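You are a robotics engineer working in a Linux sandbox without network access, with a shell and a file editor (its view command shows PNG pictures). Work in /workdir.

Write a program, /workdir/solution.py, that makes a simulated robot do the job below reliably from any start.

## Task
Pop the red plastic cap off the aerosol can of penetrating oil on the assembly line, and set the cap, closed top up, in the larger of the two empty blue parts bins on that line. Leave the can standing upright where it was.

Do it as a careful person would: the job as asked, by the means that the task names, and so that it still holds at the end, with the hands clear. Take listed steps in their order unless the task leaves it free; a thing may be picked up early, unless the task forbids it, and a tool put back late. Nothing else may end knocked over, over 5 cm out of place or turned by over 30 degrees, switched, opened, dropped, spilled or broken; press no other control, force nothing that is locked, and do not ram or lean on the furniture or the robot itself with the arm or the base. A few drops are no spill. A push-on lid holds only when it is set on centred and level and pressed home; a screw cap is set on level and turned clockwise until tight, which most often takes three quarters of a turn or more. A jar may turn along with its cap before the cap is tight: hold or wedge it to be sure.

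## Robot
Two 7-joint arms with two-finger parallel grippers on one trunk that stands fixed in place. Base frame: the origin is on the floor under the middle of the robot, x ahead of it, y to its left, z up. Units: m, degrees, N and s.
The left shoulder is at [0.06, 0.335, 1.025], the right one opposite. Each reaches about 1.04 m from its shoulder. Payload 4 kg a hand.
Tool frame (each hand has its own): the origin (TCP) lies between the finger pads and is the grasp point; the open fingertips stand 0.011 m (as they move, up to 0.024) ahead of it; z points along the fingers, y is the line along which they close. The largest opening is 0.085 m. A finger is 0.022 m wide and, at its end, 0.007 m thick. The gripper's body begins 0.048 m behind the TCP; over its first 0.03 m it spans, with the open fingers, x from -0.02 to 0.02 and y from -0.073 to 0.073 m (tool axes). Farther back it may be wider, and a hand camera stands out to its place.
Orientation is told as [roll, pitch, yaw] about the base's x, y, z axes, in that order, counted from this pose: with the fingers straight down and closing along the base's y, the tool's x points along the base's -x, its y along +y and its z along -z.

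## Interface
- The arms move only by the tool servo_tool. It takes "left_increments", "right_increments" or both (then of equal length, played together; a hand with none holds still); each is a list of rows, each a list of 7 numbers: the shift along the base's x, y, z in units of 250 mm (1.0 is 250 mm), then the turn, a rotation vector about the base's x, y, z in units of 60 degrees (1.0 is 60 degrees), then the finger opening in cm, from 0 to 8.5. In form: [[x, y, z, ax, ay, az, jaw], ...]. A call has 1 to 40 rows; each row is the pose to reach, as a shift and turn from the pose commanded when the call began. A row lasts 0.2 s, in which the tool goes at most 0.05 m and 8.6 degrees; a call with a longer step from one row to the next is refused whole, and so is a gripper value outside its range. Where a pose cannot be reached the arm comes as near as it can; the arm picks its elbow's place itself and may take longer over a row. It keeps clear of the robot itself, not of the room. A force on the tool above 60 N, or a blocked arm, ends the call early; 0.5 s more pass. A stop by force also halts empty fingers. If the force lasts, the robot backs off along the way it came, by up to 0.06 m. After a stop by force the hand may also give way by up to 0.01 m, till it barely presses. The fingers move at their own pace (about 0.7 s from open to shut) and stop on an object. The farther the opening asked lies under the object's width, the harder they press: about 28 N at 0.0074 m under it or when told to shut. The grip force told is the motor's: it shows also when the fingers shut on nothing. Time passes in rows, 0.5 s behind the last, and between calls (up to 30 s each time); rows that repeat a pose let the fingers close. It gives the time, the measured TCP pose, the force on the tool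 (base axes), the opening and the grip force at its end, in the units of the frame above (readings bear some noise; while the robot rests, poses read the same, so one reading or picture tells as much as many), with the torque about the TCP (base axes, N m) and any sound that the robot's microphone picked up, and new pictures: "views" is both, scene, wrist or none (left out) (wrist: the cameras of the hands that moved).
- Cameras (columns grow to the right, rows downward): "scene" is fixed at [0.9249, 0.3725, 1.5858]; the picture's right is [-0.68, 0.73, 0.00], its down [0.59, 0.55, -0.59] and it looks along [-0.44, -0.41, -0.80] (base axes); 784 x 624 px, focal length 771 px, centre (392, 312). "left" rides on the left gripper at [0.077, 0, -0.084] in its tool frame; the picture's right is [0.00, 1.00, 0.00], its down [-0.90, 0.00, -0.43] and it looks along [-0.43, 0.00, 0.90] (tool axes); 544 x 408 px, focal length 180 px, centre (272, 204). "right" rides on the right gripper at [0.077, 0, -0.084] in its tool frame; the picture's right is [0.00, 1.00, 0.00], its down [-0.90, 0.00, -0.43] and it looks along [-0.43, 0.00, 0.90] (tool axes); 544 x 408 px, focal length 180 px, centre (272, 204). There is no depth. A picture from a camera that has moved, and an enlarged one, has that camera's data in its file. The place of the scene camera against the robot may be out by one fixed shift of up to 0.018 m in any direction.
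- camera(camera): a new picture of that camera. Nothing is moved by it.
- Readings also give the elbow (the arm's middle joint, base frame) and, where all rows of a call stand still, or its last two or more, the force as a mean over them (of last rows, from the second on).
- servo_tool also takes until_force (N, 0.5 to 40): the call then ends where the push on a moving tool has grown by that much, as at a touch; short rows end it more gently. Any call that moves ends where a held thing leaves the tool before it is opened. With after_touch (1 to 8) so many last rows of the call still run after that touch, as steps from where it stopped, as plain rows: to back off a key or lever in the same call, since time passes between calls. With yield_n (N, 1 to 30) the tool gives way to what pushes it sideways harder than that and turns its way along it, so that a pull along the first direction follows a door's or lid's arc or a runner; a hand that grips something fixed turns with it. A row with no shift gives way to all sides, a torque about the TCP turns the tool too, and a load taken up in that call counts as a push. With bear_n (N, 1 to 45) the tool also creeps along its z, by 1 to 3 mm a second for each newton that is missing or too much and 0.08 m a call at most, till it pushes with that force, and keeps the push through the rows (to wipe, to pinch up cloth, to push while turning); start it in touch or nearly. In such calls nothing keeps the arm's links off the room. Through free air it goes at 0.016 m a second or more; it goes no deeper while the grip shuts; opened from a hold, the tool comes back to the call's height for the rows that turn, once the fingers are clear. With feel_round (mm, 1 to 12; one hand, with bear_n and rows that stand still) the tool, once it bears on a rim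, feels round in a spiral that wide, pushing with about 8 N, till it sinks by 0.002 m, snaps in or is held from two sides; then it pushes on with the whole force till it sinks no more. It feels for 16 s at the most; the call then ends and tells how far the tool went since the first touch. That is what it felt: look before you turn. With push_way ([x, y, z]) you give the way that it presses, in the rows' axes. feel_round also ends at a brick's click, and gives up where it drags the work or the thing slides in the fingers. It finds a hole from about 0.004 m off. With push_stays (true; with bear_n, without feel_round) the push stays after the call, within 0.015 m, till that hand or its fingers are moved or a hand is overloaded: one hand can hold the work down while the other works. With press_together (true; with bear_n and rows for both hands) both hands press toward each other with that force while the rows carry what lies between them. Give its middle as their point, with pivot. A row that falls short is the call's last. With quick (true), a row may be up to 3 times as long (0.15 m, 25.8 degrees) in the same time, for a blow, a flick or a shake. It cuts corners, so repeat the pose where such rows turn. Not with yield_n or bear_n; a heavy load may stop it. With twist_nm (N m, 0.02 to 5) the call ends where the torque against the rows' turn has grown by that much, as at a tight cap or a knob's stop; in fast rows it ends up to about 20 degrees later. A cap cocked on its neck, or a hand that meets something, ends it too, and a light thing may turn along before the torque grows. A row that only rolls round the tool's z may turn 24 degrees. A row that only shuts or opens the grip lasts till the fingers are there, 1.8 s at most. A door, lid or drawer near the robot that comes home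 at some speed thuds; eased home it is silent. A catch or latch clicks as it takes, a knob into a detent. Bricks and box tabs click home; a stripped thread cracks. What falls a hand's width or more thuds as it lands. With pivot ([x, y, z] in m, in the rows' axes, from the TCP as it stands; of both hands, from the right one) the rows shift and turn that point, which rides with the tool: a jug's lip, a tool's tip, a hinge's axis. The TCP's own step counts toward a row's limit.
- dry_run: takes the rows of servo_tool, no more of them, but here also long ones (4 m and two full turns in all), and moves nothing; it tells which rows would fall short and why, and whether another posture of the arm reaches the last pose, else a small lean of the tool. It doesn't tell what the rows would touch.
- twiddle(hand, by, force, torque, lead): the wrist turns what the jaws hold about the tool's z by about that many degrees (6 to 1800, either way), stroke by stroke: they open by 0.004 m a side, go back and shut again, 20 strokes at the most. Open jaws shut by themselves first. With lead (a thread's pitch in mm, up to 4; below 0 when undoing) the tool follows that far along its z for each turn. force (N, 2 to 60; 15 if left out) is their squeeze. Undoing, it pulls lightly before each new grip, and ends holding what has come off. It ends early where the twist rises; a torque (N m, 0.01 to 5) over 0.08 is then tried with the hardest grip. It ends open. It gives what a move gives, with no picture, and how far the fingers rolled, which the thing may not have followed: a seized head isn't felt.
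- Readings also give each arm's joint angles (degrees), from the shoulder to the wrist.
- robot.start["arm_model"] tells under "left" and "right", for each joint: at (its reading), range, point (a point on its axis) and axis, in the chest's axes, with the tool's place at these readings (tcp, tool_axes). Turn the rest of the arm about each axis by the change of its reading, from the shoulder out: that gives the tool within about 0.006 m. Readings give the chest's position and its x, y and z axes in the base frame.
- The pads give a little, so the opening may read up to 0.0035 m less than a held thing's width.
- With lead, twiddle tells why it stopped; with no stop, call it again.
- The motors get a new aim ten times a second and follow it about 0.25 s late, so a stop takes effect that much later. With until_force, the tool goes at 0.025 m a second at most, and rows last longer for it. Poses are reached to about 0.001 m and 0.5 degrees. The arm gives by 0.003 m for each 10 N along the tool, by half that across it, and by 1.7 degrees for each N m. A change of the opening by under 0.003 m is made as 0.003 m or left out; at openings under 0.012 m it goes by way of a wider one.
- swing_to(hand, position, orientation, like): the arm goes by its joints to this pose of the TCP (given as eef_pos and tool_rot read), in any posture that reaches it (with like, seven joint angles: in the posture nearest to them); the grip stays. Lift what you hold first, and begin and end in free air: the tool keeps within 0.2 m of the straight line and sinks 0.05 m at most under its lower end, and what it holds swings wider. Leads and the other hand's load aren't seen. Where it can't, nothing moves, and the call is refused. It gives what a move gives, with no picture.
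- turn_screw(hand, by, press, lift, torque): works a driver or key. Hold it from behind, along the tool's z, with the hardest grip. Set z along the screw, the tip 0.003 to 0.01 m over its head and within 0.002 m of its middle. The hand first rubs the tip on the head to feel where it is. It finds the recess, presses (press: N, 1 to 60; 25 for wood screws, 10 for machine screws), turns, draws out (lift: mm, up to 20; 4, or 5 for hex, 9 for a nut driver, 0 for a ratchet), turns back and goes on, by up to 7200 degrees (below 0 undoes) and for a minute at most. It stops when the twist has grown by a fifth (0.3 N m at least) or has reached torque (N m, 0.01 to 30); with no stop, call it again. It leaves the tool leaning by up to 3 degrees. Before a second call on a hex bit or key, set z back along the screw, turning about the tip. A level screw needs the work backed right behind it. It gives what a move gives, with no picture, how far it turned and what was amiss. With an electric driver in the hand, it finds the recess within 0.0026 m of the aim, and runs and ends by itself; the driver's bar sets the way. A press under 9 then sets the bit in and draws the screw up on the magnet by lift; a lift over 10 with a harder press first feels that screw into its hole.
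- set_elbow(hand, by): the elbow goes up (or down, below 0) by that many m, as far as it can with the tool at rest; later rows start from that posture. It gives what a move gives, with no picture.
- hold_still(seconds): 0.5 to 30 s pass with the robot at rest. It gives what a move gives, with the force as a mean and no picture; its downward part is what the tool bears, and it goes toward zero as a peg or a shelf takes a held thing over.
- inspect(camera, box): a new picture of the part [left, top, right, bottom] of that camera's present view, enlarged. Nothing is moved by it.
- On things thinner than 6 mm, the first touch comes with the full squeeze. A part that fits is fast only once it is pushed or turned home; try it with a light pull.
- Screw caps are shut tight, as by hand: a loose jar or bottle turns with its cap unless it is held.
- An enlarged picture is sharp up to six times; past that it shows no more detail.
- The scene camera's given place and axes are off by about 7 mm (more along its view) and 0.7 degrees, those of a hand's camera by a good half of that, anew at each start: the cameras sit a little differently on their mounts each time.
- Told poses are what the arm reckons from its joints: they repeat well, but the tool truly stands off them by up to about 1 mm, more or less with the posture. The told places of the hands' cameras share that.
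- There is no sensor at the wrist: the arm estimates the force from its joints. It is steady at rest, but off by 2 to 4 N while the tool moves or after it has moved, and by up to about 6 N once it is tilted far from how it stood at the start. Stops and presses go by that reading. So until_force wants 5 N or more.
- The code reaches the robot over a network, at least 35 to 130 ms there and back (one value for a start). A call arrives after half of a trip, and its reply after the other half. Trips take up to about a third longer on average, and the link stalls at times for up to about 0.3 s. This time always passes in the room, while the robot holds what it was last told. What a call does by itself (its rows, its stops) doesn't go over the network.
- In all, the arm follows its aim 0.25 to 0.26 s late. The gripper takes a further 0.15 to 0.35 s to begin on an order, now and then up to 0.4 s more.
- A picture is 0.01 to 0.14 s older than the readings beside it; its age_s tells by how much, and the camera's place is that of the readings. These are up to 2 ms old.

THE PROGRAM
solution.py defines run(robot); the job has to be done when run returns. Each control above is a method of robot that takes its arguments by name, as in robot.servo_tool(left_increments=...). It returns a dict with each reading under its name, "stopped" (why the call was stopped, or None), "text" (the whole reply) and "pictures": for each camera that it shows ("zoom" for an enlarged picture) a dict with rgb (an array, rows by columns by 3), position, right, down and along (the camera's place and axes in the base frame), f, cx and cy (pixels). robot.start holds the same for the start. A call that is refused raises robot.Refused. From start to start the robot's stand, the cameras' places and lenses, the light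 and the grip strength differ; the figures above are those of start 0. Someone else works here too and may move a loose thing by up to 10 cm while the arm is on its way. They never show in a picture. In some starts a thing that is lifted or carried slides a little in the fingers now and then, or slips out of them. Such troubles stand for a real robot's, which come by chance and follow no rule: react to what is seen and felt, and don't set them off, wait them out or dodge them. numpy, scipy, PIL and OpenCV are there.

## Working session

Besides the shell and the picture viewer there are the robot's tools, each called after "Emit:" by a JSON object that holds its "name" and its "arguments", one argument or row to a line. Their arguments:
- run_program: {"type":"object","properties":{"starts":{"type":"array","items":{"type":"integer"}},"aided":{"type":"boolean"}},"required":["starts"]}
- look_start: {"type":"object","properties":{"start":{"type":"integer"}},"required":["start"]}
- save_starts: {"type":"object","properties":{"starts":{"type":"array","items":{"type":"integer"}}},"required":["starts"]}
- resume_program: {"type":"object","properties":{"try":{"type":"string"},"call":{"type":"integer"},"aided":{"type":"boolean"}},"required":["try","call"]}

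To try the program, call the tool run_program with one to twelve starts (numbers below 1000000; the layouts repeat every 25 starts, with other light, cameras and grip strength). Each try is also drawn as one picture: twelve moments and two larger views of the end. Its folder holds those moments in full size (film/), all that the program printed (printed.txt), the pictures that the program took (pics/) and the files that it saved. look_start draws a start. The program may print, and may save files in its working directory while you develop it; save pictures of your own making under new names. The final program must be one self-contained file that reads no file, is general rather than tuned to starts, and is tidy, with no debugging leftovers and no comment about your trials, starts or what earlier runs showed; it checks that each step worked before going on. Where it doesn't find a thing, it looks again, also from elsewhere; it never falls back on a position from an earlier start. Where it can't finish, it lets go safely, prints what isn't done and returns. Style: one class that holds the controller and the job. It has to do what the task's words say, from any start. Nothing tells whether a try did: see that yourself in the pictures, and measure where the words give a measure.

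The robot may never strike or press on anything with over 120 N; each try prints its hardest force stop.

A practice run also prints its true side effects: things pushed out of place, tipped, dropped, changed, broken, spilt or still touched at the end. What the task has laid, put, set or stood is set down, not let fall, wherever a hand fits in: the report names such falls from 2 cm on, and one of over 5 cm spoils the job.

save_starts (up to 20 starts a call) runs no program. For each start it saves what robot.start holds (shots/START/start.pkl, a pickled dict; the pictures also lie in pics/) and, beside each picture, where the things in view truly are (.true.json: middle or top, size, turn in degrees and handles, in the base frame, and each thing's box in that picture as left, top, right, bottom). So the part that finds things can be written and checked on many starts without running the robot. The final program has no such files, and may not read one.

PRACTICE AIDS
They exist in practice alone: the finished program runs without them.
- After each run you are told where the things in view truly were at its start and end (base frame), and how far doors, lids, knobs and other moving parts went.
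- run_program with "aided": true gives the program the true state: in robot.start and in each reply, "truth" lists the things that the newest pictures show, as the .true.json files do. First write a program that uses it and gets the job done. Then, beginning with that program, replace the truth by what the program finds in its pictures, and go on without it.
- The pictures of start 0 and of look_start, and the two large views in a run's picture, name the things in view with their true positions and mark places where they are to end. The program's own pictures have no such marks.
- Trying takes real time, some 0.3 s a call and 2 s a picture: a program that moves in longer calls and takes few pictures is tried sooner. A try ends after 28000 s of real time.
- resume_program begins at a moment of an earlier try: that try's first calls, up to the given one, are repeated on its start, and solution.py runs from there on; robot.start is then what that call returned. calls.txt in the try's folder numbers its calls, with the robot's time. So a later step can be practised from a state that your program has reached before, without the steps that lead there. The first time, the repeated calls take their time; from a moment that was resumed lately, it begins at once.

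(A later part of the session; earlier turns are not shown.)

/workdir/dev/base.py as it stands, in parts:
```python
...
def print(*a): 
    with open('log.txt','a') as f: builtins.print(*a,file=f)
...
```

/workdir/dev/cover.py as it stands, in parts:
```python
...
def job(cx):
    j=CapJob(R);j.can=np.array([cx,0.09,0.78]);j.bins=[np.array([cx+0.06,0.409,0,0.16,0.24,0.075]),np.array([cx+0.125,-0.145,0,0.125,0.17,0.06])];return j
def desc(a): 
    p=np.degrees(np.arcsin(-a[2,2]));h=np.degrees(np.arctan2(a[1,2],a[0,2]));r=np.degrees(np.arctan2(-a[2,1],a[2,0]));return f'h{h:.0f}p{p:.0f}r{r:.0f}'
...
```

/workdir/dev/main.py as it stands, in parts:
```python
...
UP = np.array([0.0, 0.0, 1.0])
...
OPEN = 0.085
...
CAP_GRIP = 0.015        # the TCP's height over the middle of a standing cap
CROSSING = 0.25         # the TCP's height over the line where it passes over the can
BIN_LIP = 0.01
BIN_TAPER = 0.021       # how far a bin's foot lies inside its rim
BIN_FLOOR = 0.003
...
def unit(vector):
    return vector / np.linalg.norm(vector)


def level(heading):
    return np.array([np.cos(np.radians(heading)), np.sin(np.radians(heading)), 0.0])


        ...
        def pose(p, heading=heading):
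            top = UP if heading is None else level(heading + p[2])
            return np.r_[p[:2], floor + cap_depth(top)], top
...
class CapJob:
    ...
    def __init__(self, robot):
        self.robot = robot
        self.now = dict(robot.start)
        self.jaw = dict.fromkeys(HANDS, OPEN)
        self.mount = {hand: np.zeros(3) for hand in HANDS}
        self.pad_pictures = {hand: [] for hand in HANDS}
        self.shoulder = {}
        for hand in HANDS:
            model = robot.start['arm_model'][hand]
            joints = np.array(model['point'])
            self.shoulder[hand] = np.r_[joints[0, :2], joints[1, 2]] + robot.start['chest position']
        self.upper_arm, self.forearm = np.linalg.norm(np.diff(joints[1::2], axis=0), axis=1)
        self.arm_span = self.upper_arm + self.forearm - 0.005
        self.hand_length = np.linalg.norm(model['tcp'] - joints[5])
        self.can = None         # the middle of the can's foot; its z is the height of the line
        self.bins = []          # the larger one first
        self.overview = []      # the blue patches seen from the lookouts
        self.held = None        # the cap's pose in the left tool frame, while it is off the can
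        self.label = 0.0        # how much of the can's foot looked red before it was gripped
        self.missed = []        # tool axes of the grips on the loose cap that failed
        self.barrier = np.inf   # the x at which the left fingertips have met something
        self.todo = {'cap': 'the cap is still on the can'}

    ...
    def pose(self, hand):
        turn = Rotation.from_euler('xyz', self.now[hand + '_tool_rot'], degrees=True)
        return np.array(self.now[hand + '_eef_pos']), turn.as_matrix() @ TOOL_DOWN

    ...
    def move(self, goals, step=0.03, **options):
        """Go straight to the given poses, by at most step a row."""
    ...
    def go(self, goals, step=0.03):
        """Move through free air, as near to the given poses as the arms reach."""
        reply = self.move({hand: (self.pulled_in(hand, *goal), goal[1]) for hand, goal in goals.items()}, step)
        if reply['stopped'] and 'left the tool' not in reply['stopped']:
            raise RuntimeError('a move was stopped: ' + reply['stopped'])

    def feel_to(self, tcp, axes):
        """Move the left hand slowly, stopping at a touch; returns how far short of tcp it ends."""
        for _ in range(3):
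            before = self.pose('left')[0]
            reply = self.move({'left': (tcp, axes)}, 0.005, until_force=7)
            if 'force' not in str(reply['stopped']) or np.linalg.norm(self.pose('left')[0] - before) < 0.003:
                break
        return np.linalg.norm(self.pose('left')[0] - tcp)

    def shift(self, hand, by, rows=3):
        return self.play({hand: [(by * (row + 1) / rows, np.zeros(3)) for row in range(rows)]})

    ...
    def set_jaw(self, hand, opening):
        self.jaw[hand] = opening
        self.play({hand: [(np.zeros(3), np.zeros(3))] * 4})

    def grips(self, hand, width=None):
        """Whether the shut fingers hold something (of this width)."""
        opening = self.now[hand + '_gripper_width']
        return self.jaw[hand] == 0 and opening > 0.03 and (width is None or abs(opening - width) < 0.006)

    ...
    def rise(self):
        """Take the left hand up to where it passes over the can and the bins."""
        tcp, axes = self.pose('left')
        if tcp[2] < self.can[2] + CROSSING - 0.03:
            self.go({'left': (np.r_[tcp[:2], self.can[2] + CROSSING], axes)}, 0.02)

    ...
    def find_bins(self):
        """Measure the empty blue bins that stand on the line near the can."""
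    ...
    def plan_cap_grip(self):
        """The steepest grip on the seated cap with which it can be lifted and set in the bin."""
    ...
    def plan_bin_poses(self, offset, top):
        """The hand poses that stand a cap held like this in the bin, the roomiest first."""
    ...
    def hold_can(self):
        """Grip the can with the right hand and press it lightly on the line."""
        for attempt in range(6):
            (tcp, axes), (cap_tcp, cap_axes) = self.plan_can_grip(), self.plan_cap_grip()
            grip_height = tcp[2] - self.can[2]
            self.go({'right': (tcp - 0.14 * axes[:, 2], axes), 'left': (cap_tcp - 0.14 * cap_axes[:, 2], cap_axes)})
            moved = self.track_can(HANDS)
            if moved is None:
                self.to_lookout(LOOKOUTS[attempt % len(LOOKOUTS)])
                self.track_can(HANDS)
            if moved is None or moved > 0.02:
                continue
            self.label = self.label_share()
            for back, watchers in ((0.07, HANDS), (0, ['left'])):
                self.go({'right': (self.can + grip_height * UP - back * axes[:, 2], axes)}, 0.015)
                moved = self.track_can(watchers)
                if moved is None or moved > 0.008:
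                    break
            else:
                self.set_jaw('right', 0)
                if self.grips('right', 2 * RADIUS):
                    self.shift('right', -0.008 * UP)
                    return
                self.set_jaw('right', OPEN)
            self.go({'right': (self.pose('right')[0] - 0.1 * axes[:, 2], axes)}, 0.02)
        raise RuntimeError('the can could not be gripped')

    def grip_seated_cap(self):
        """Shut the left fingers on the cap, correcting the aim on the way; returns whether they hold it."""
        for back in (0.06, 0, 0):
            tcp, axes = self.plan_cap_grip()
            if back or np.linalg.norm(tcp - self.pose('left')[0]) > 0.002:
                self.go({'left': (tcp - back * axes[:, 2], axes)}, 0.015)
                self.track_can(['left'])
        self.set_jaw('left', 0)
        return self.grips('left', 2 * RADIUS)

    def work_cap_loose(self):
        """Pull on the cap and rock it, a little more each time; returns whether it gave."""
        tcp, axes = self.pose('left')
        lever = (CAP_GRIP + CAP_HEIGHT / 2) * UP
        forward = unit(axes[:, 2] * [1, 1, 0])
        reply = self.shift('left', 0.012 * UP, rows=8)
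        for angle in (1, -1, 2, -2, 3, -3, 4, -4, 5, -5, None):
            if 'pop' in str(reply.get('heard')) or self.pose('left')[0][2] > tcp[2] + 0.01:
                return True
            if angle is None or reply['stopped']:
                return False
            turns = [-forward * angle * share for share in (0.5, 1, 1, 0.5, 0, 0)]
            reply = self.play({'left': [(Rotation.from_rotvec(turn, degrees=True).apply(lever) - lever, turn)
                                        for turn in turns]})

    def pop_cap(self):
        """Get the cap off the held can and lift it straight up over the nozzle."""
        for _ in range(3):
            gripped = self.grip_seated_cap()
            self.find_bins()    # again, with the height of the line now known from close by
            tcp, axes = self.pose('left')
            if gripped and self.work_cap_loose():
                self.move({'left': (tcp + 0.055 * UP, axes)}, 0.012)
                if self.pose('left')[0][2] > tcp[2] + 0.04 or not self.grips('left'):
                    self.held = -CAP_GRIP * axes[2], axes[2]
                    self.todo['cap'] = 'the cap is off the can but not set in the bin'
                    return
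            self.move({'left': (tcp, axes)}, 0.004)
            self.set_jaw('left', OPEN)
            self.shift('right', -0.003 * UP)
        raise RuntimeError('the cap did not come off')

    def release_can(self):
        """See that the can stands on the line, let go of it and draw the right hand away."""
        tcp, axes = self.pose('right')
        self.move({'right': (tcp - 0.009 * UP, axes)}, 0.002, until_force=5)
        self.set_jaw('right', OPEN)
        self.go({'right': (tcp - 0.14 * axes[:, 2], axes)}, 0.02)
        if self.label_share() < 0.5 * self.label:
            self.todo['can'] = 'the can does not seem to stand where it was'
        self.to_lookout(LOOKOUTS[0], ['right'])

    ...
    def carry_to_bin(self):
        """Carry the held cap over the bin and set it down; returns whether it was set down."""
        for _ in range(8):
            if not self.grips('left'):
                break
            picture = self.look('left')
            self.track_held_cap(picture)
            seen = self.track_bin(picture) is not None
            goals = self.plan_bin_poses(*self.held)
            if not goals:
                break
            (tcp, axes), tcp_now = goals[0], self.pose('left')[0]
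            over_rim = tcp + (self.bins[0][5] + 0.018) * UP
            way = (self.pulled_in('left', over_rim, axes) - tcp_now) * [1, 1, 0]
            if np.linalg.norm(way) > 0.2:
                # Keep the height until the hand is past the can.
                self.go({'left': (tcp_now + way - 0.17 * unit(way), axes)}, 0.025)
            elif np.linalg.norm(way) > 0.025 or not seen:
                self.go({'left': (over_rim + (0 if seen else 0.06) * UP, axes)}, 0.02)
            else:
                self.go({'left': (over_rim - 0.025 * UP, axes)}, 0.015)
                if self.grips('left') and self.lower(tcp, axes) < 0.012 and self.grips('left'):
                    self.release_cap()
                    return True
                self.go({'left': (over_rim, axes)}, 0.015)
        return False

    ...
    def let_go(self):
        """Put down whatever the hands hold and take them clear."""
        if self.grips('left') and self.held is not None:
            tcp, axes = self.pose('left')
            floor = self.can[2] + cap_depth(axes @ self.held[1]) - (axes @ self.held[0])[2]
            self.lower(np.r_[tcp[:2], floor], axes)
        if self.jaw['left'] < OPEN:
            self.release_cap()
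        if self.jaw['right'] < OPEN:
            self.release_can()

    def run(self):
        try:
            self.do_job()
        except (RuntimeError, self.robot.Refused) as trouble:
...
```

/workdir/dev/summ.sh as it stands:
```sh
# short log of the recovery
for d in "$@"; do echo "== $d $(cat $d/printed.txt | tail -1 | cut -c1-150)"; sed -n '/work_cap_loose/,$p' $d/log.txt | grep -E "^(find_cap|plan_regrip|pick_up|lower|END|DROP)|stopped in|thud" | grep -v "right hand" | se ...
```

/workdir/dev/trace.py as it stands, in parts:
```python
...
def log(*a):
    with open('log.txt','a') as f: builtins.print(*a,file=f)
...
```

```bash
cd /workdir && python - <<'EOF'
s=open('dev/main.py').read()
def rep(a,b,n=1):
    global s
    assert s.count(a)==n,(s.count(a),a)
    s=s.replace(a,b)

rep('''BIN_LIP = 0.01
''','''CAN_PRESS = 0.008       # how far the right hand is told below the can's place, to press it on the line
BIN_LIP = 0.01
''')
rep('''        self.label = 0.0 ''','''        self.drawn = 0.0        # how far the can has been slid toward the robot
        self.label = 0.0 ''')
rep('''                    self.shift('right', -0.008 * UP)
''','''                    self.shift('right', -CAN_PRESS * UP)
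''')
rep('''    def grip_seated_cap(self):
''','''    def slide_can(self, nearer):
        """Slide the held can along the line's top toward the robot, and press it down again."""
        by = -nearer * level(0)
        self.shift('right', CAN_PRESS * UP)
        self.shift('right', by, rows=8)
        self.shift('right', -CAN_PRESS * UP)
        self.can, self.drawn = self.can + by, self.drawn + nearer

    def grip_seated_cap(self):
''')
rep('''for angle in (1, -1, 2, -2, 3, -3, 4, -4, 5, -5, None):''','''for angle in (1, -1, 2, -2, 3, -3, 4, -4, None):''')
rep('''        for _ in range(3):
            gripped = self.grip_seated_cap()
            self.find_bins()    # again, with the height of the line now known from close by
''','''        for nearer in (0, 0.05, 0.04, 0):
            if nearer:
                # Stretched far out, the left arm pulls only weakly.
                self.slide_can(nearer)
            gripped = self.grip_seated_cap()
            self.find_bins()    # again, with the height of the line now known from close by
''')
rep('''            self.move({'left': (tcp, axes)}, 0.004)
            self.set_jaw('left', OPEN)
            self.shift('right', -0.003 * UP)
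''','''            self.move({'left': (tcp, axes)}, 0.004)
            self.set_jaw('left', OPEN)
            self.go({'left': (tcp - 0.12 * axes[:, 2], axes)}, 0.02)
''')
rep('''        """See that the can stands on the line, let go of it and draw the right hand away."""
''','''        """See that the can stands in its place, let go of it and draw the right hand away."""
        if abs(self.drawn) > 0.001:
            self.slide_can(-self.drawn)
''')
rep('''            (tcp, axes), tcp_now = goals[0], self.pose('left')[0]
            over_rim = tcp + (self.bins[0][5] + 0.018) * UP
''','''            (tcp, axes), (tcp_now, axes_now) = goals[0], self.pose('left')
            over_rim = tcp + (self.bins[0][5] + 0.023) * UP
''')
rep('''            if np.linalg.norm(way) > 0.2:
                # Keep the height until the hand is past the can.
                self.go({'left': (tcp_now + way - 0.17 * unit(way), axes)}, 0.025)
''','''            if np.linalg.norm(way) > 0.15 and tcp_now[2] > over_rim[2] + 0.03:
                # Keep the height until the hand is past the can, and carry low from there on.
                past = tcp_now + max((self.can - tcp_now) @ unit(way) + 0.075, 0.01) * unit(way)
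                self.go({'left': (past, axes_now)}, 0.025)
                self.go({'left': (np.r_[past[:2], over_rim[2]] + 0.05 * unit(way), axes)}, 0.025)
''')
rep('''(over_rim - 0.025 * UP, axes)''','''(over_rim - 0.03 * UP, axes)''')
rep('''        if self.jaw['right'] < OPEN:
            self.release_can()

''','''        if self.jaw['right'] < OPEN:
            self.release_can()
        if self.can is not None:
            self.rise()

''')
open('dev/main.py','w').write(s)
EOF
cat > dev/hard.py <<'EOF'

class Job(CapJob):
    fails=None
    def work_cap_loose(self):
        if self.fails is None: self.fails=1+int(np.asarray(self.robot.start['pictures']['scene']['rgb']).sum())%2
        if self.fails>0:
            self.fails-=1;self.shift('left',0.002*UP);log('FAKE FAIL');return False
        return super().work_cap_loose()
EOF
cat dev/main.py dev/trace.py dev/hard.py > solution.py && python -c "import solution"
```

```text
(no output)
```

Emit:
{"name": "run_program", "arguments": {
  "starts": [7,3,13,4],
  "aided": true
}}

```text
start 7: the program ran to its end; ended at 100 s after 61 calls; force stops 0; side effects: none; picture: runs/032_start7/film.png
truly, at the start (base frame, m): penetrating oil can middle [0.94, 0.09, 0.861], turned 0.0 degrees
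truly, at the end (base frame, m): penetrating oil can middle [0.943, 0.091, 0.861], turned 0.0 degrees; parts bin middle [1.0, 0.409, 0.817], turned 0.0 degrees; lid middle [1.002, 0.409, 0.806], turned 20.0 degrees; pump body middle [1.218, 0.321, 0.907], turned -93.0 degrees; pump body middle [1.214, 0.571, 0.907], turned -93.0 degrees; assembly line stop button middle [0.665, -0.49, 0.765], slid to 0.0 (shut 0.0, open 0.01)
truly, parts that move: assembly line stop button slides from 0 (shut) to 10 (open) mm: 0 at the start, 0 to 0 on the way, 0 at the end; marking machine head slides from -7 (shut) to 22 (open) mm: 0 at the start, 0 to 0 on the way, 0 at the end
Done: the cap stands closed top up in the larger bin, and the can where it was.

start 3: the program ran to its end; ended at 111 s after 74 calls; force stops 0; side effects: none; picture: runs/032_start3/film.png
truly, at the start (base frame, m): penetrating oil can middle [0.84, 0.09, 0.861], turned 0.0 degrees
truly, at the end (base frame, m): penetrating oil can middle [0.842, 0.09, 0.861], turned -3.0 degrees; parts bin middle [0.9, 0.409, 0.817], turned 0.0 degrees; lid middle [0.899, 0.408, 0.806], turned 23.0 degrees; pump body middle [1.118, 0.321, 0.907], turned -93.0 degrees; pump body middle [1.114, 0.571, 0.907], turned -93.0 degrees; parts bin middle [0.965, -0.145, 0.81], turned 0.0 degrees
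truly, parts that move: assembly line stop button slides from 0 (shut) to 10 (open) mm: 0 at the start, 0 to 0 on the way, 0 at the end
Done: the cap stands closed top up in the larger bin, and the can where it was.

start 13: the program ran to its end; ended at 98 s after 61 calls; force stops 0; side effects: none; picture: runs/032_start13/film.png
truly, at the start (base frame, m): penetrating oil can middle [0.89, 0.09, 0.861], turned 0.0 degrees
truly, at the end (base frame, m): penetrating oil can middle [0.893, 0.091, 0.861], turned -2.0 degrees; parts bin middle [0.95, 0.409, 0.817], turned 0.0 degrees; lid middle [0.948, 0.408, 0.806], turned 21.0 degrees; pump body middle [1.168, 0.321, 0.907], turned -93.0 degrees; pump body middle [1.164, 0.571, 0.907], turned -93.0 degrees
truly, parts that move: assembly line stop button slides from 0 (shut) to 10 (open) mm: 0 at the start, 0 to 0 on the way, 0 at the end
Done: the cap stands closed top up in the larger bin, and the can where it was.

start 4: the program ran to its end; ended at 115 s after 73 calls; force stops 0; side effects: none; picture: runs/032_start4/film.png
truly, at the start (base frame, m): penetrating oil can middle [0.94, 0.09, 0.861], turned 0.0 degrees
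truly, at the end (base frame, m): penetrating oil can middle [0.942, 0.09, 0.861], turned -1.0 degrees; parts bin middle [1.0, 0.409, 0.817], turned 0.0 degrees; lid middle [1.0, 0.408, 0.806], turned 21.0 degrees; pump body middle [1.218, 0.321, 0.907], turned -93.0 degrees; pump body middle [1.214, 0.571, 0.907], turned -93.0 degrees; assembly line stop button middle [0.665, -0.49, 0.765], slid to 0.0 (shut 0.0, open 0.01)
truly, parts that move: assembly line stop button slides from 0 (shut) to 10 (open) mm: 0 at the start, 0 to 0 on the way, 0 at the end
Done: the cap stands closed top up in the larger bin, and the can where it was.
```

```bash
cd /workdir && sed -n '/FAKE/,$p' runs/032_start4/log.txt | grep -v "pic \|plan_bin\|find_bins" | sed -e 's/stopped in row/STOP/' -e "s/'lid', //; s/'pen', //; s/, /,/g" | cut -c1-200 | head -62
```

```text
FAKE FAIL
   play t=41.5 left 1 [0.9415,0.0891,0.9494] R(p46 h-15 x0.69 y0.00) F [-2.1,1.3,-3.3] w 0.0652 q7 0.8   [([0.943,0.089,0.933],0,-1.0),([0.943,0.089,0.861],0,-1.0)]
   play t=43.3 left 4 [0.942,0.089,0.9512] R(p46 h-15 x0.69 y0.00) F [-1.4,0.9,0.4] w 0.0851 q7 0.8   [([0.942,0.089,0.933],0,-1.0),([0.943,0.089,0.861],0,-1.0)]
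   play t=45.3 left 6 [0.8617,0.1116,1.0358] R(p46 h-15 x0.69 y0.00) F [-0.4,0.4,0.6] w 0.0851 q7 1.0   [([0.943,0.089,0.933],0,-1.0),([0.943,0.089,0.861],0,-1.0)]
   play t=46.5 right 3 [0.9405,0.0875,0.8301] R(p15 h37 x0.97 y0.00) F [1.6,-0.5,4.4] w 0.0655 q7 7.8   [([0.942,0.089,0.933],0,-1.0),([0.942,0.089,0.861],0,-1.0)]
   play t=48.7 right 8 [0.8899,0.0876,0.8302] R(p15 h38 x0.97 y-0.00) F [1.5,2.2,5.9] w 0.0655 q7 13.9   [([0.892,0.089,0.933],0,-1.0),([0.891,0.089,0.861],0,-1.0)]
   play t=49.9 right 3 [0.8906,0.0879,0.83] R(p14 h37 x0.97 y-0.00) F [-0.5,1.7,12.7] w 0.0655 q7 14.0   [([0.892,0.089,0.933],0,-1.0),([0.892,0.089,0.861],0,-1.0)]
   play t=51.3 left 4 [0.8522,0.1005,0.9919] R(p46 h-16 x0.69 y-0.00) F [-0.4,-0.2,0.7] w 0.0851 q7 1.1   [([0.892,0.089,0.933],0,-1.0),([0.892,0.089,0.861],0,-1.0)]
track_can [['left']] -> 0.0011 (0.3s) [0.8915,0.0887,0.7796]
   play t=53.2 left 5 [0.8917,0.089,0.947] R(p46 h-16 x0.69 y-0.00) F [-1.1,0.5,1.4] w 0.0851 q7 1.0   [([0.892,0.089,0.933],0,-1.0),([0.892,0.089,0.861],0,-1.0)]
track_can [['left']] -> 0.0004 (0.2s) [0.8915,0.0891,0.7805]
   play t=55.4 left 4 [0.8919,0.0891,0.9483] R(p46 h-16 x0.69 y-0.00) F [-1.2,-0.1,2.8] w 0.0652 q7 1.1   [([0.892,0.089,0.933],0,-1.0),([0.892,0.089,0.861],0,-1.0)]
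   play t=56.8 left 3 [0.8919,0.0891,0.9483] R(p46 h-16 x0.69 y-0.00) F [-0.1,-0.3,0.3] w 0.0652 q7 1.0   [([0.892,0.089,0.933],0,-1.0),([0.892,0.089,0.861],0,-1.0)]
FAKE FAIL
   play t=57.6 left 1 [0.8919,0.0891,0.9484] R(p46 h-16 x0.69 y-0.00) F [0.4,0.3,0.4] w 0.0652 q7 1.0   [([0.892,0.089,0.933],0,-1.0),([0.892,0.089,0.861],0,-1.0)]
   play t=59.6 left 4 [0.8915,0.0889,0.949] R(p46 h-16 x0.69 y-0.00) F [-1.5,0.9,1.8] w 0.0851 q7 1.0   [([0.892,0.089,0.933],0,-1.0),([0.892,0.089,0.861],0,-1.0)]
   play t=61.5 left 6 [0.8116,0.1127,1.0347] R(p46 h-16 x0.69 y0.00) F [-1.0,0.9,1.1] w 0.0851 q7 0.9   [([0.892,0.089,0.933],0,-1.0),([0.892,0.089,0.861],0,-1.0)]
   play t=62.8 right 3 [0.8901,0.0878,0.83] R(p15 h38 x0.97 y-0.00) F [1.8,0.9,4.8] w 0.0655 q7 13.9   [([0.892,0.089,0.933],0,-1.0),([0.891,0.089,0.861],0,-1.0)]
   play t=65.0 right 8 [0.8494,0.0878,0.83] R(p15 h38 x0.97 y-0.00) F [2.7,0.9,4.5] w 0.0655 q7 17.3   [([0.851,0.089,0.933],0,-1.0),([0.851,0.089,0.861],0,-1.0)]
   play t=66.1 right 3 [0.8501,0.0883,0.8299] R(p15 h38 x0.97 y-0.00) F [-0.7,-0.4,11.2] w 0.0655 q7 17.3   [([0.851,0.09,0.933],0,-1.0),([0.851,0.09,0.861],0,-1.0)]
   play t=67.3 left 3 [0.8116,0.101,0.992] R(p46 h-17 x0.69 y-0.00) F [0.1,0.2,1.7] w 0.0851 q7 0.4   [([0.852,0.09,0.933],0,-1.0),([0.852,0.09,0.861],0,-1.0)]
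track_can [['left']] -> 0.0002 (0.2s) [0.8513,0.089,0.7797]
   play t=69.3 left 5 [0.8516,0.0895,0.9473] R(p46 h-17 x0.69 y-0.00) F [-1.1,0.2,2.0] w 0.0851 q7 1.3   [([0.852,0.09,0.933],0,-1.0),([0.852,0.09,0.861],0,-1.0)]
track_can [['left']] -> 0.0003 (0.2s) [0.8515,0.0893,0.7807]
   play t=71.7 left 4 [0.8516,0.0899,0.9485] R(p46 h-17 x0.69 y-0.00) F [-2.4,2.9,3.0] w 0.0655 q7 1.1   [([0.852,0.09,0.933],0,-1.0),([0.852,0.09,0.861],0,-1.0)]
   play t=74.0 left 8 [0.8522,0.0893,0.9494] R(p46 h-17 x0.69 y0.00) F [0.2,1.0,-9.4] w 0.0655 q7 1.1   [([0.853,0.089,0.934],0,-1.0),([0.853,0.089,0.862],0,-1.0)]
   play t=75.9 left 6 [0.8519,0.0892,0.9603] R(p46 h-17 x0.69 y0.00) F [-0.9,0.6,1.4] w 0.0655 q7 1.1 pop  [([0.853,0.089,0.945],0,-1.0),([0.852,0.089,0.861],0,-1.0)]
work_cap_loose [] -> True (0.0s)
   play t=77.3 left 4 [0.8512,0.0902,1.0035] R(p46 h-17 x0.69 y-0.00) F [-1.1,-0.8,-0.7] w 0.0655 q7 1.1   [([0.852,0.09,0.988],0,-1.0),([0.852,0.089,0.861],0,-1.0)]
track_held_cap ['{..}'] -> None (0.2s) [[-0.0101,0.0005,0.0111],[0.6934,-0.0013,-0.7206]]
track_bin ['{..}'] -> 0.0044 (0.2s) [[0.9996,0.4045,-0.2913,0.1577,0.2364,0.0762],[1.0623,-0.1461,-0.4574,0.1182,0.1674,0.0645]]
   play t=79.4 left 3 [0.8819,0.1572,1.0031] R(p46 h-17 x0.69 y-0.00) F [-1.3,1.1,0.9] w 0.0655 q7 9.1   [([0.883,0.157,0.987],0,-1.0),([0.852,0.09,0.861],0,-1.0)]
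   play t=80.9 left 4 [0.9021,0.2043,0.9207] R(p46 h4 x0.69 y0.01) F [-1.2,1.3,1.7] w 0.0655 q7 -19.1   [([0.903,0.204,0.905],0,21.0),([0.852,0.09,0.861],0,-1.0)]
track_held_cap ['{..}'] -> None (0.2s) [[-0.0101,-0.0002,0.0114],[0.6934,-0.0013,-0.7206]]
track_bin ['{..}'] -> 0.0009 (0.2s) [[1.0002,0.4052,-0.2479,0.1577,0.2364,0.0762],[1.0623,-0.1461,-0.4574,0.1182,0.1674,0.0645]]
   play t=84.8 left 11 [0.9921,0.4036,0.9217] R(p46 h5 x0.69 y-0.01) F [-0.8,-0.1,0.4] w 0.0655 q7 0.6   [([0.993,0.404,0.906],0,21.0),([0.852,0.09,0.861],0,-1.0)]
track_held_cap ['{..}'] -> None (0.2s) [[-0.0088,-0.0001,0.0102],[0.6934,-0.0013,-0.7206]]
track_bin ['{..}'] -> 0.0028 (0.2s) [[0.9997,0.408,-0.0883,0.1577,0.2364,0.0762],[1.0623,-0.1461,-0.4574,0.1182,0.1674,0.0645]]
   play t=86.8 left 3 [0.9962,0.408,0.8884] R(p46 h5 x0.69 y-0.00) F [-1.1,-1.0,1.6] w 0.0655 q7 1.1   [([0.997,0.408,0.873],0,21.0),([0.852,0.09,0.861],0,-1.0)]
   play t=89.8 left 12 [0.9987,0.4078,0.8332] R(p46 h4 x0.69 y0.01) F [-0.5,-0.1,0.5] w 0.0655 q7 1.5   [([0.999,0.408,0.818],0,21.0),([0.852,0.09,0.861],0,-1.0)]
feel_to [[0.9989,0.4078,0.8323],'R(p46 h5 x0.69 y-0.00)'] -> 0.001 (0.0s)
   play t=91.9 left 9 [0.9989,0.4078,0.8216] R(p46 h5 x0.69 y0.00) F [-1.2,0.9,1.9] w 0.0655 q7 1.5  STOP 8 (left hand): the force on the tool changed by as much [([1.0,0.408,0.806],0,21.0),([0.852,0.
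lower [[0.9989,0.4078,0.8203],'R(p46 h5 x0.69 y-0.00)'] -> 0.0013 (0.0s)
   play t=93.7 left 4 [0.9989,0.4078,0.8216] R(p46 h5 x0.69 y0.00) F [-0.7,1.2,1.3] w 0.0851 q7 1.5   [([1.0,0.408,0.806],0,21.0),([0.852,0.09,0.861],0,-1.0)]
   play t=95.5 left 6 [0.9876,0.4073,0.8888] R(p46 h5 x0.69 y0.00) F [0.2,0.8,1.4] w 0.0851 q7 1.6   [([1.0,0.408,0.806],0,21.0),([0.852,0.09,0.861],0,-1.0)]
deliver [] -> True (1.9s)
   play t=97.5 right 3 [0.8511,0.0882,0.8377] R(p14 h38 x0.97 y-0.00) F [0.2,0.2,-2.8] w 0.0655 q7 17.1   [([1.0,0.408,0.806],0,21.0),([0.852,0.09,0.869],0,-1.0)]
   play t=99.7 right 8 [0.9412,0.0885,0.8371] R(p14 h38 x0.97 y-0.00) F [-0.6,2.8,0.0] w 0.0655 q7 5.1   [([1.0,0.408,0.806],0,21.0),([0.942,0.09,0.869],0,-1.0)]
   play t=100.8 right 3 [0.941,0.0889,0.8296] R(p14 h38 x0.97 y-0.00) F [-1.4,1.1,-0.1] w 0.0655 q7 4.9   [([1.0,0.408,0.806],0,21.0),([0.942,0.091,0.861],0,-1.0)]
   play t=102.2 right 5 [0.942,0.0891,0.8293] R(p14 h38 x0.97 y-0.00) F [0.2,1.9,3.5] w 0.0655 q7 4.7  STOP 4 (right hand): the force on the tool changed by as muc [([1.0,0.408,0.806],0,21.0),([0.943,
   play t=104.2 right 4 [0.941,0.0888,0.8293] R(p14 h38 x0.97 y-0.00) F [0.7,0.6,4.8] w 0.0847 q7 4.9   [([1.0,0.408,0.806],0,21.0),([0.942,0.09,0.861],0,-1.0)]
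   play t=107.2 right 8 [0.8334,0.0072,0.863] R(p14 h38 x0.97 y-0.00) F [1.0,2.7,3.8] w 0.0847 q7 15.9   [([1.0,0.408,0.806],0,21.0),([0.942,0.09,0.861],0,-1.0)]
label_share [] -> 0.2596 (0.2s)
   play t=110.5 right 12 [0.6395,-0.201,1.0799] R(p45 h15 x0.71 y-0.00) F [-0.1,1.9,1.9] w 0.0847 q7 6.5   [([1.0,0.408,0.806],0,21.0),([0.942,0.09,0.861],0,-1.0)]
spot_cap ['{..}'] -> [0.0038,[1.0,0.4071,0.8067],[0.0,0.0,1.0]] (0.6s)
   play t=113.5 left 8 [0.963,0.405,1.0302] R(p46 h5 x0.69 y0.00) F [-1.0,0.3,1.2] w 0.0851 q7 0.9   [([1.0,0.408,0.806],0,21.0),([0.942,0.09,0.861],0,-1.0)]
   play t=114.2 left 1 [0.94,0.4017,1.0307] R(p50 h4 x0.65 y0.00) F [-1.0,0.5,1.7] w 0.0851 q7 1.0   [([1.0,0.408,0.806],0,21.0),([0.942,0.09,0.861],0,-1.0)]
track_bin ['{..}'] -> 0.0008 (0.2s) [[1.0004,0.4077,-0.1026,0.1577,0.2364,0.0762],[1.0623,-0.1461,-0.4574,0.1182,0.1674,0.0645]]
spot_cap ['{..}'] -> [0.0078,[1.001,0.4067,0.8067],[0.0,0.0,1.0]] (0.6s)
spot_cap ['{..}'] -> [0.0023,[1.0012,0.4064,0.8067],[0.0,0.0,1.0]] (0.5s)
enlarged_cap ['{..}',[1.001,0.4067,0.8067]] -> [0.0023,[1.0012,0.4064,0.8067],[0.0,0.0,1.0]] (0.5s)
find_cap [] -> [[1.0012,0.4064,0.8067],[0.0,0.0,1.0]] (2.0s)
```

View /workdir/runs/032_start3/film.png

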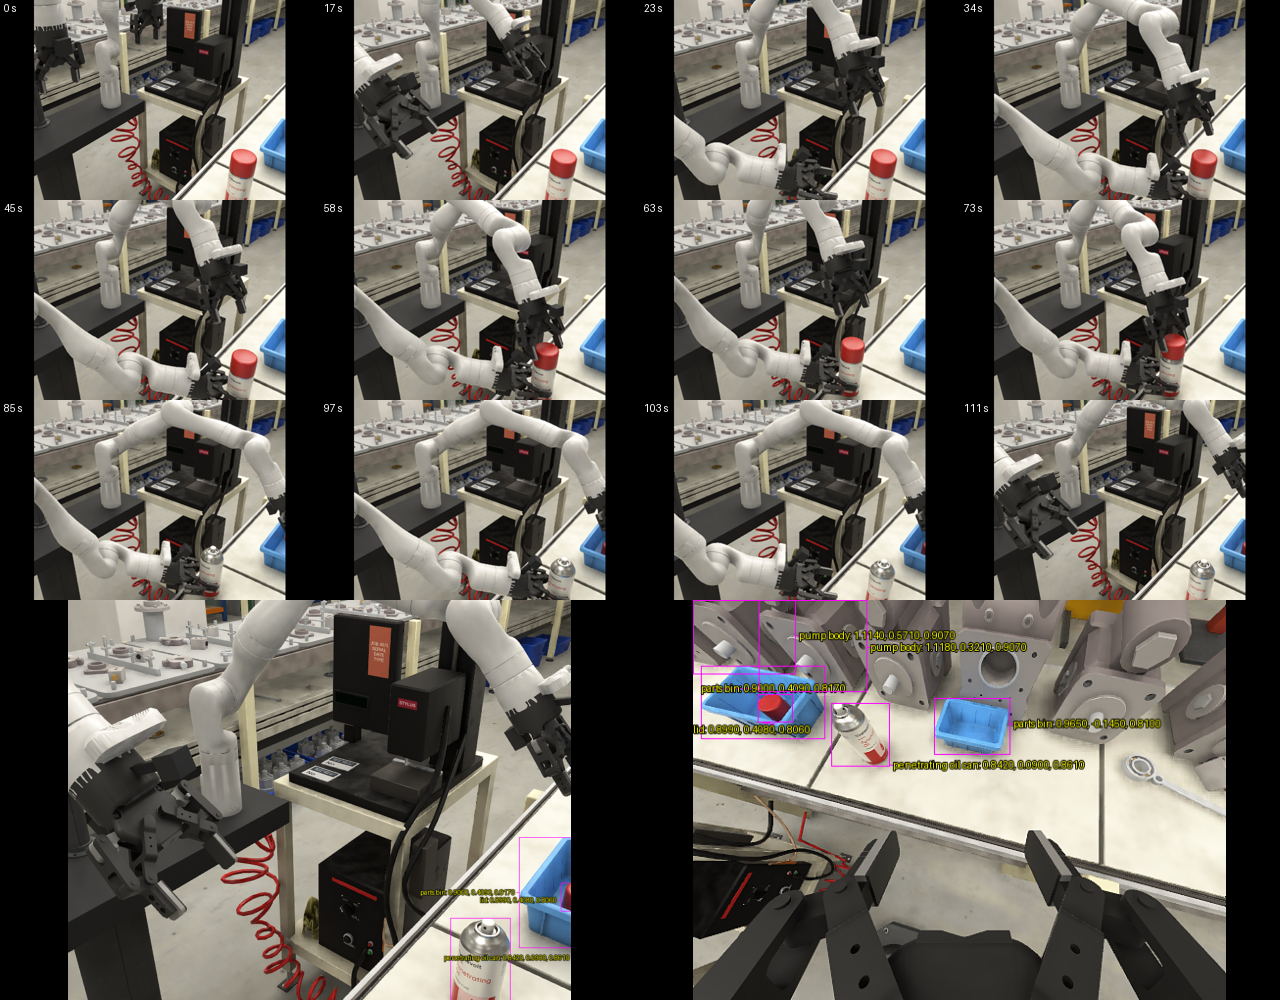

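```bash
cd /workdir && python - <<'EOF'
s=open('dev/main.py').read()
def rep(a,b,n=1):
    global s
    assert s.count(a)==n,(s.count(a),a)
    s=s.replace(a,b)
rep('''    def slide_can(self, nearer):
        """Slide the held can along the line's top toward the robot, and press it down again."""
        by = -nearer * level(0)
        self.shift('right', CAN_PRESS * UP)
        self.shift('right', by, rows=8)
        self.shift('right', -CAN_PRESS * UP)
        self.can, self.drawn = self.can + by, self.drawn + nearer
''','''    def rest_can(self):
        """Lower the held can until it bears on the line; the stop also ends any pressure on it."""
        tcp, axes = self.pose('right')
        self.move({'right': (tcp - 0.012 * UP, axes)}, 0.002, until_force=5)

    def slide_can(self, nearer):
        """Slide the held can over the line's top toward the robot."""
        by = -nearer * level(0)
        self.rest_can()
        self.shift('right', by, rows=8)
        self.can, self.drawn = self.can + by, self.drawn + nearer
''')
rep('''                self.slide_can(nearer)
''','''                self.slide_can(nearer)
                self.shift('right', -CAN_PRESS * UP)
''')
rep('''        tcp, axes = self.pose('right')
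        self.move({'right': (tcp - 0.009 * UP, axes)}, 0.002, until_force=5)
        self.set_jaw('right', OPEN)
''','''        self.rest_can()
        self.set_jaw('right', OPEN)
        tcp, axes = self.pose('right')
''')
open('dev/main.py','w').write(s)
EOF
cat > dev/t11.py <<'EOF'
import sys;sys.path.insert(0,'dev')
from cover import *
for cx in (0.84,0.89,0.94):
    j=job(cx);tcp,axes=j.plan_cap_grip();held=(-CAP_GRIP*axes[2],axes[2]);b0=j.bins[0].copy()
    print(cx,desc(axes))
    for dx in(-0.05,0,0.02,0.04):
        row=[]
        for dy in(-0.1,-0.05,0,0.05,0.1):
            for yaw in (0,20):
                j.bins[0]=b0+[dx,dy,yaw,0,0,0];row.append(len(j.plan_bin_poses(*held)))
        print('  ',dx,row)
EOF
python dev/t11.py
cat > dev/hard2.py <<'EOF'

class Job(CapJob):
    def work_cap_loose(self):
        self.shift('left',0.002*UP);log('FAKE FAIL');return False
EOF
cat dev/main.py dev/trace.py dev/hard2.py > solution.py && python -c "import solution"
```

```text
0.84 h-17p56r0
   -0.05 [294, 218, 293, 236, 288, 259, 278, 271, 263, 285]
   0 [293, 218, 293, 234, 288, 258, 277, 263, 247, 264]
   0.02 [274, 199, 273, 214, 263, 233, 239, 224, 196, 210]
   0.04 [216, 143, 213, 155, 196, 166, 165, 152, 119, 131]
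0.89 h-16p56r0
   -0.05 [293, 218, 293, 234, 288, 258, 277, 263, 247, 264]
   0 [172, 107, 170, 118, 156, 129, 124, 114, 82, 91]
   0.02 [86, 41, 83, 48, 73, 54, 45, 39, 20, 24]
   0.04 [18, 2, 18, 5, 13, 7, 5, 3, 0, 0]
0.94 h-15p47r0
   -0.05 [164, 86, 164, 103, 154, 117, 141, 126, 110, 119]
   0 [43, 5, 46, 13, 31, 13, 24, 18, 9, 9]
   0.02 [8, 0, 9, 1, 3, 0, 0, 0, 0, 0]
   0.04 [0, 0, 0, 0, 0, 0, 0, 0, 0, 0]
```

Emit:
{"name": "run_program", "arguments": {
  "starts": [14,6],
  "aided": true
}}

```text
start 14: the program ran to its end; ended at 99 s after 66 calls; force stops 0; side effects: none; picture: runs/033_start14/film.png
truly, at the start (base frame, m): penetrating oil can middle [0.94, 0.09, 0.861], turned 0.0 degrees
truly, at the end (base frame, m): penetrating oil can middle [0.94, 0.089, 0.861], turned -2.0 degrees; lid middle [0.94, 0.089, 0.933], turned -1.0 degrees; assembly line stop button middle [0.665, -0.49, 0.765], slid to 0.0 (shut 0.0, open 0.01); parts bin middle [1.0, 0.409, 0.817], turned 0.0 degrees; parts bin middle [1.065, -0.145, 0.81], turned 0.0 degrees
truly, parts that move: marking machine head slides from -7 (shut) to 22 (open) mm: 0 at the start, 0 to 0 on the way, 0 at the end; assembly line stop button slides from 0 (shut) to 10 (open) mm: 0 at the start, 0 to 0 on the way, 0 at the end
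Not done: the cap is still on the can; the cap did not come off.

start 6: the program ran to its end; ended at 99 s after 66 calls; force stops 0; side effects: none; picture: runs/033_start6/film.png
truly, at the start (base frame, m): penetrating oil can middle [0.84, 0.09, 0.861], turned 0.0 degrees
truly, at the end (base frame, m): penetrating oil can middle [0.843, 0.089, 0.861], turned -4.0 degrees; lid middle [0.843, 0.089, 0.933], turned -3.0 degrees; parts bin middle [0.965, -0.145, 0.81], turned 0.0 degrees; parts bin middle [0.9, 0.409, 0.817], turned 0.0 degrees
truly, parts that move: assembly line stop button slides from 0 (shut) to 10 (open) mm: 0 at the start, 0 to 0 on the way, 0 at the end
Not done: the cap is still on the can; the cap did not come off.
```

```bash
cd /workdir && cat > dev/moved.py <<'EOF'

class Job(CapJob):
    """Belief is put off by 10 cm, as if the things had been moved after they were seen."""
    rng=None
    def survey(self):
        super().survey()
        self.rng=np.random.default_rng(int(np.asarray(self.robot.start['pictures']['scene']['rgb']).sum()))
        a=self.rng.choice([90,270,135,225,180,30,330]);self.can=self.can+0.1*level(a)*[0.5 if a in(30,330) else 1,1,1];log('CANOFF',a)
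    def pop_cap(self):
        super().pop_cap()
        a=self.rng.choice([90,270,135,225]);self.bins[0][:2]+=0.1*level(a)[:2];log('BINOFF',a)
EOF
cat dev/main.py dev/trace.py dev/moved.py > solution.py && python -c "import solution"
```

```text
(no output)
```

Emit:
{"name": "run_program", "arguments": {
  "starts": [15,16,17,18,19,3],
  "aided": true
}}

```text
start 15: the program ran to its end; ended at 86 s after 52 calls; force stops 0; side effects: none; picture: runs/034_start15/film.png
truly, at the start (base frame, m): penetrating oil can middle [0.89, 0.09, 0.861], turned 0.0 degrees
truly, at the end (base frame, m): penetrating oil can middle [0.894, 0.088, 0.861], turned -2.0 degrees; parts bin middle [0.95, 0.409, 0.817], turned 0.0 degrees; lid middle [0.946, 0.408, 0.806], turned 17.0 degrees; pump body middle [1.168, 0.321, 0.907], turned -93.0 degrees; pump body middle [1.164, 0.571, 0.907], turned -93.0 degrees
truly, parts that move: assembly line stop button slides from 0 (shut) to 10 (open) mm: 0 at the start, 0 to 0 on the way, 0 at the end
Done: the cap stands closed top up in the larger bin, and the can where it was.

start 16: the program ran to its end; ended at 79 s after 49 calls; force stops 0; side effects: none; picture: runs/034_start16/film.png
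truly, at the start (base frame, m): penetrating oil can middle [0.94, 0.09, 0.861], turned 0.0 degrees
truly, at the end (base frame, m): penetrating oil can middle [0.944, 0.09, 0.861], turned -1.0 degrees; parts bin middle [1.0, 0.409, 0.817], turned 0.0 degrees; lid middle [1.0, 0.409, 0.806], turned 18.0 degrees; pump body middle [1.218, 0.321, 0.907], turned -93.0 degrees; pump body middle [1.214, 0.571, 0.907], turned -93.0 degrees; assembly line stop button middle [0.665, -0.49, 0.765], slid to 0.0 (shut 0.0, open 0.01)
truly, parts that move: assembly line stop button slides from 0 (shut) to 10 (open) mm: 0 at the start, 0 to 0 on the way, 0 at the end; marking machine head slides from -7 (shut) to 22 (open) mm: 0 at the start, 0 to 0 on the way, 0 at the end
Done: the cap stands closed top up in the larger bin, and the can where it was.

start 17: the program ran to its end; ended at 78 s after 49 calls; force stops 0; side effects: none; picture: runs/034_start17/film.png
truly, at the start (base frame, m): penetrating oil can middle [0.89, 0.09, 0.861], turned 0.0 degrees
truly, at the end (base frame, m): penetrating oil can middle [0.893, 0.09, 0.861], turned -1.0 degrees; parts bin middle [0.95, 0.409, 0.817], turned 0.0 degrees; lid middle [0.947, 0.409, 0.806], turned 16.0 degrees; pump body middle [1.168, 0.321, 0.907], turned -93.0 degrees; pump body middle [1.164, 0.571, 0.907], turned -93.0 degrees; assembly line stop button middle [0.615, -0.49, 0.765], slid to 0.0 (shut 0.0, open 0.01)
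truly, parts that move: assembly line stop button slides from 0 (shut) to 10 (open) mm: 0 at the start, 0 to 0 on the way, 0 at the end
Done: the cap stands closed top up in the larger bin, and the can where it was.

start 18: the program ran to its end; ended at 83 s after 49 calls; force stops 0; side effects: none; picture: runs/034_start18/film.png
truly, at the start (base frame, m): penetrating oil can middle [0.94, 0.09, 0.861], turned 0.0 degrees
truly, at the end (base frame, m): penetrating oil can middle [0.942, 0.09, 0.861], turned 0.0 degrees; parts bin middle [1.0, 0.409, 0.817], turned 0.0 degrees; lid middle [1.001, 0.408, 0.806], turned 19.0 degrees; pump body middle [1.218, 0.321, 0.907], turned -93.0 degrees; pump body middle [1.214, 0.571, 0.907], turned -93.0 degrees; assembly line stop button middle [0.665, -0.49, 0.765], slid to 0.0 (shut 0.0, open 0.01)
truly, parts that move: assembly line stop button slides from 0 (shut) to 10 (open) mm: 0 at the start, 0 to 0 on the way, 0 at the end
Done: the cap stands closed top up in the larger bin, and the can where it was.

start 19: the program ran to its end; ended at 76 s after 49 calls; force stops 0; side effects: none; picture: runs/034_start19/film.png
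truly, at the start (base frame, m): penetrating oil can middle [0.89, 0.09, 0.861], turned 0.0 degrees
truly, at the end (base frame, m): penetrating oil can middle [0.893, 0.089, 0.861], turned -1.0 degrees; parts bin middle [0.95, 0.409, 0.817], turned 0.0 degrees; lid middle [0.949, 0.409, 0.806], turned 20.0 degrees; pump body middle [1.168, 0.321, 0.907], turned -93.0 degrees; pump body middle [1.164, 0.571, 0.907], turned -93.0 degrees
truly, parts that move: assembly line stop button slides from 0 (shut) to 10 (open) mm: 0 at the start, 0 to 0 on the way, 0 at the end
Done: the cap stands closed top up in the larger bin, and the can where it was.

start 3: the program ran to its end; ended at 79 s after 49 calls; force stops 0; side effects: none; picture: runs/034_start3/film.png
truly, at the start (base frame, m): penetrating oil can middle [0.84, 0.09, 0.861], turned 0.0 degrees
truly, at the end (base frame, m): penetrating oil can middle [0.842, 0.091, 0.861], turned -2.0 degrees; parts bin middle [0.9, 0.409, 0.817], turned 0.0 degrees; lid middle [0.897, 0.409, 0.806], turned 21.0 degrees; pump body middle [1.118, 0.321, 0.907], turned -93.0 degrees; pump body middle [1.114, 0.571, 0.907], turned -93.0 degrees; parts bin middle [0.965, -0.145, 0.81], turned 0.0 degrees
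truly, parts that move: assembly line stop button slides from 0 (shut) to 10 (open) mm: 0 at the start, 0 to 0 on the way, 0 at the end
Done: the cap stands closed top up in the larger bin, and the can where it was.
```

```bash
cd /workdir && for d in runs/034_*; do echo == $d $(grep -h "OFF" $d/log.txt | tr '\n' ' '); sed -n '/BINOFF/,/^deliver/p' $d/log.txt | grep "track_bin\|play" | sed -e 's/ R(.*//' -e "s/track_bin \['{..}'\]//" -e 's/(0..s) \[\(\[[^,]*,[^,]*\).*/\1]/' -e 's/play t=[0-9.]* left//' | head -9 | tr -s ' ' | tr '\n' ';'; echo; done
```

```text
== runs/034_start15 CANOFF 330 BINOFF 135
 -> 0.099 [0.9503, 0.4069]; 4 [0.9045, 0.1631, 1.0023]; 4 [0.9128, 0.2124, 0.9215]; -> 0.0001 [0.9503, 0.4069]; 10 [0.9476, 0.4061, 0.9217]; -> 0.0017 [0.9496, 0.4085]; 3 [0.9462, 0.4086, 0.8883]; 12 [0.9466, 0.4075, 0.8289]; 9 [0.9468, 0.4077, 0.8189];
== runs/034_start16 CANOFF 90 BINOFF 270
 -> 0.0255 [0.9976, 0.3333]; 3 [0.9582, 0.1633, 1.0024]; 4 [0.9685, 0.2115, 0.9204]; -> 0.0747 [0.9987, 0.4079]; 10 [0.9927, 0.4075, 0.9219]; -> 0.0007 [0.9989, 0.4086]; 3 [0.9969, 0.4076, 0.8903]; 12 [0.9981, 0.4095, 0.831]; 8 [0.9992, 0.409, 0.8208];
== runs/034_start17 CANOFF 225 BINOFF 135
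 -> 0.0972 [0.9487, 0.4097]; 3 [0.9039, 0.1642, 1.0005]; 4 [0.9122, 0.213, 0.9219]; -> 0.0007 [0.9487, 0.409]; 10 [0.9449, 0.4088, 0.9197]; -> 0.0019 [0.9505, 0.4093]; 3 [0.9486, 0.4088, 0.8895]; 12 [0.9475, 0.4095, 0.8308]; 8 [0.9481, 0.4088, 0.8224];
== runs/034_start18 CANOFF 135 BINOFF 135
 -> 0.1036 [0.9961, 0.4039]; 3 [0.9524, 0.1634, 1.0021]; 4 [0.9602, 0.2144, 0.9201]; -> 0.0009 [0.9969, 0.4036]; 10 [0.9913, 0.404, 0.9232]; -> 0.005 [0.9995, 0.4079]; 3 [0.9944, 0.4074, 0.8888]; 12 [0.9995, 0.4082, 0.8306]; 8 [1.0005, 0.4079, 0.8198];
== runs/034_start19 CANOFF 225 BINOFF 225
 -> 0.0725 [0.9509, 0.3456]; 4 [0.9078, 0.1631, 1.0029]; 4 [0.9189, 0.2118, 0.924]; -> 0.0635 [0.9504, 0.409]; 10 [0.9445, 0.4084, 0.9203]; -> 0.0005 [0.9503, 0.4095]; 2 [0.9481, 0.4093, 0.8909]; 12 [0.9479, 0.4097, 0.8326]; 8 [0.9485, 0.409, 0.8215];
== runs/034_start3 CANOFF 90 BINOFF 90
 -> 0.0963 [0.899, 0.4127]; 3 [0.8537, 0.1621, 1.0016]; 4 [0.8636, 0.2137, 0.9171]; -> 0.0025 [0.8994, 0.4102]; 10 [0.8955, 0.4083, 0.9201]; -> 0.0027 [0.901, 0.408]; 3 [0.8973, 0.4079, 0.8867]; 12 [0.8973, 0.408, 0.8308]; 8 [0.8983, 0.4074, 0.8208];
```

```bash
cd /workdir && cat > dev/drop4.py <<'EOF'

class Job(CapJob):
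    dropped=False
    def carry_to_bin(self):
        if self.dropped: return super().carry_to_bin()
        self.dropped=True
        rng=np.random.default_rng(int(np.asarray(self.robot.start['pictures']['scene']['rgb']).sum())+SEED)
        tcp,axes=self.pose('left');goal,ax=self.plan_bin_poses(*self.held)[0]
        u=rng.uniform(0.0,1.0);low=goal[2]+self.bins[0][5]+0.023
        for k in (0.23,0.38,1):
            v=min(k,u);p=tcp+(goal-tcp)*[v,v,0];p[2]=np.interp(v,[0.23,0.38],[tcp[2],low])
            self.go({'left':(p,axes if v<=0.23 else ax)},0.025)
            if u<k: break
        if self.grips('left'):
            log('DROP',u);self.set_jaw('left',OPEN)
        return False
SEED=0
EOF
cat dev/main.py dev/trace.py dev/drop4.py > solution.py && python -c "import solution"
```

```text
(no output)
```

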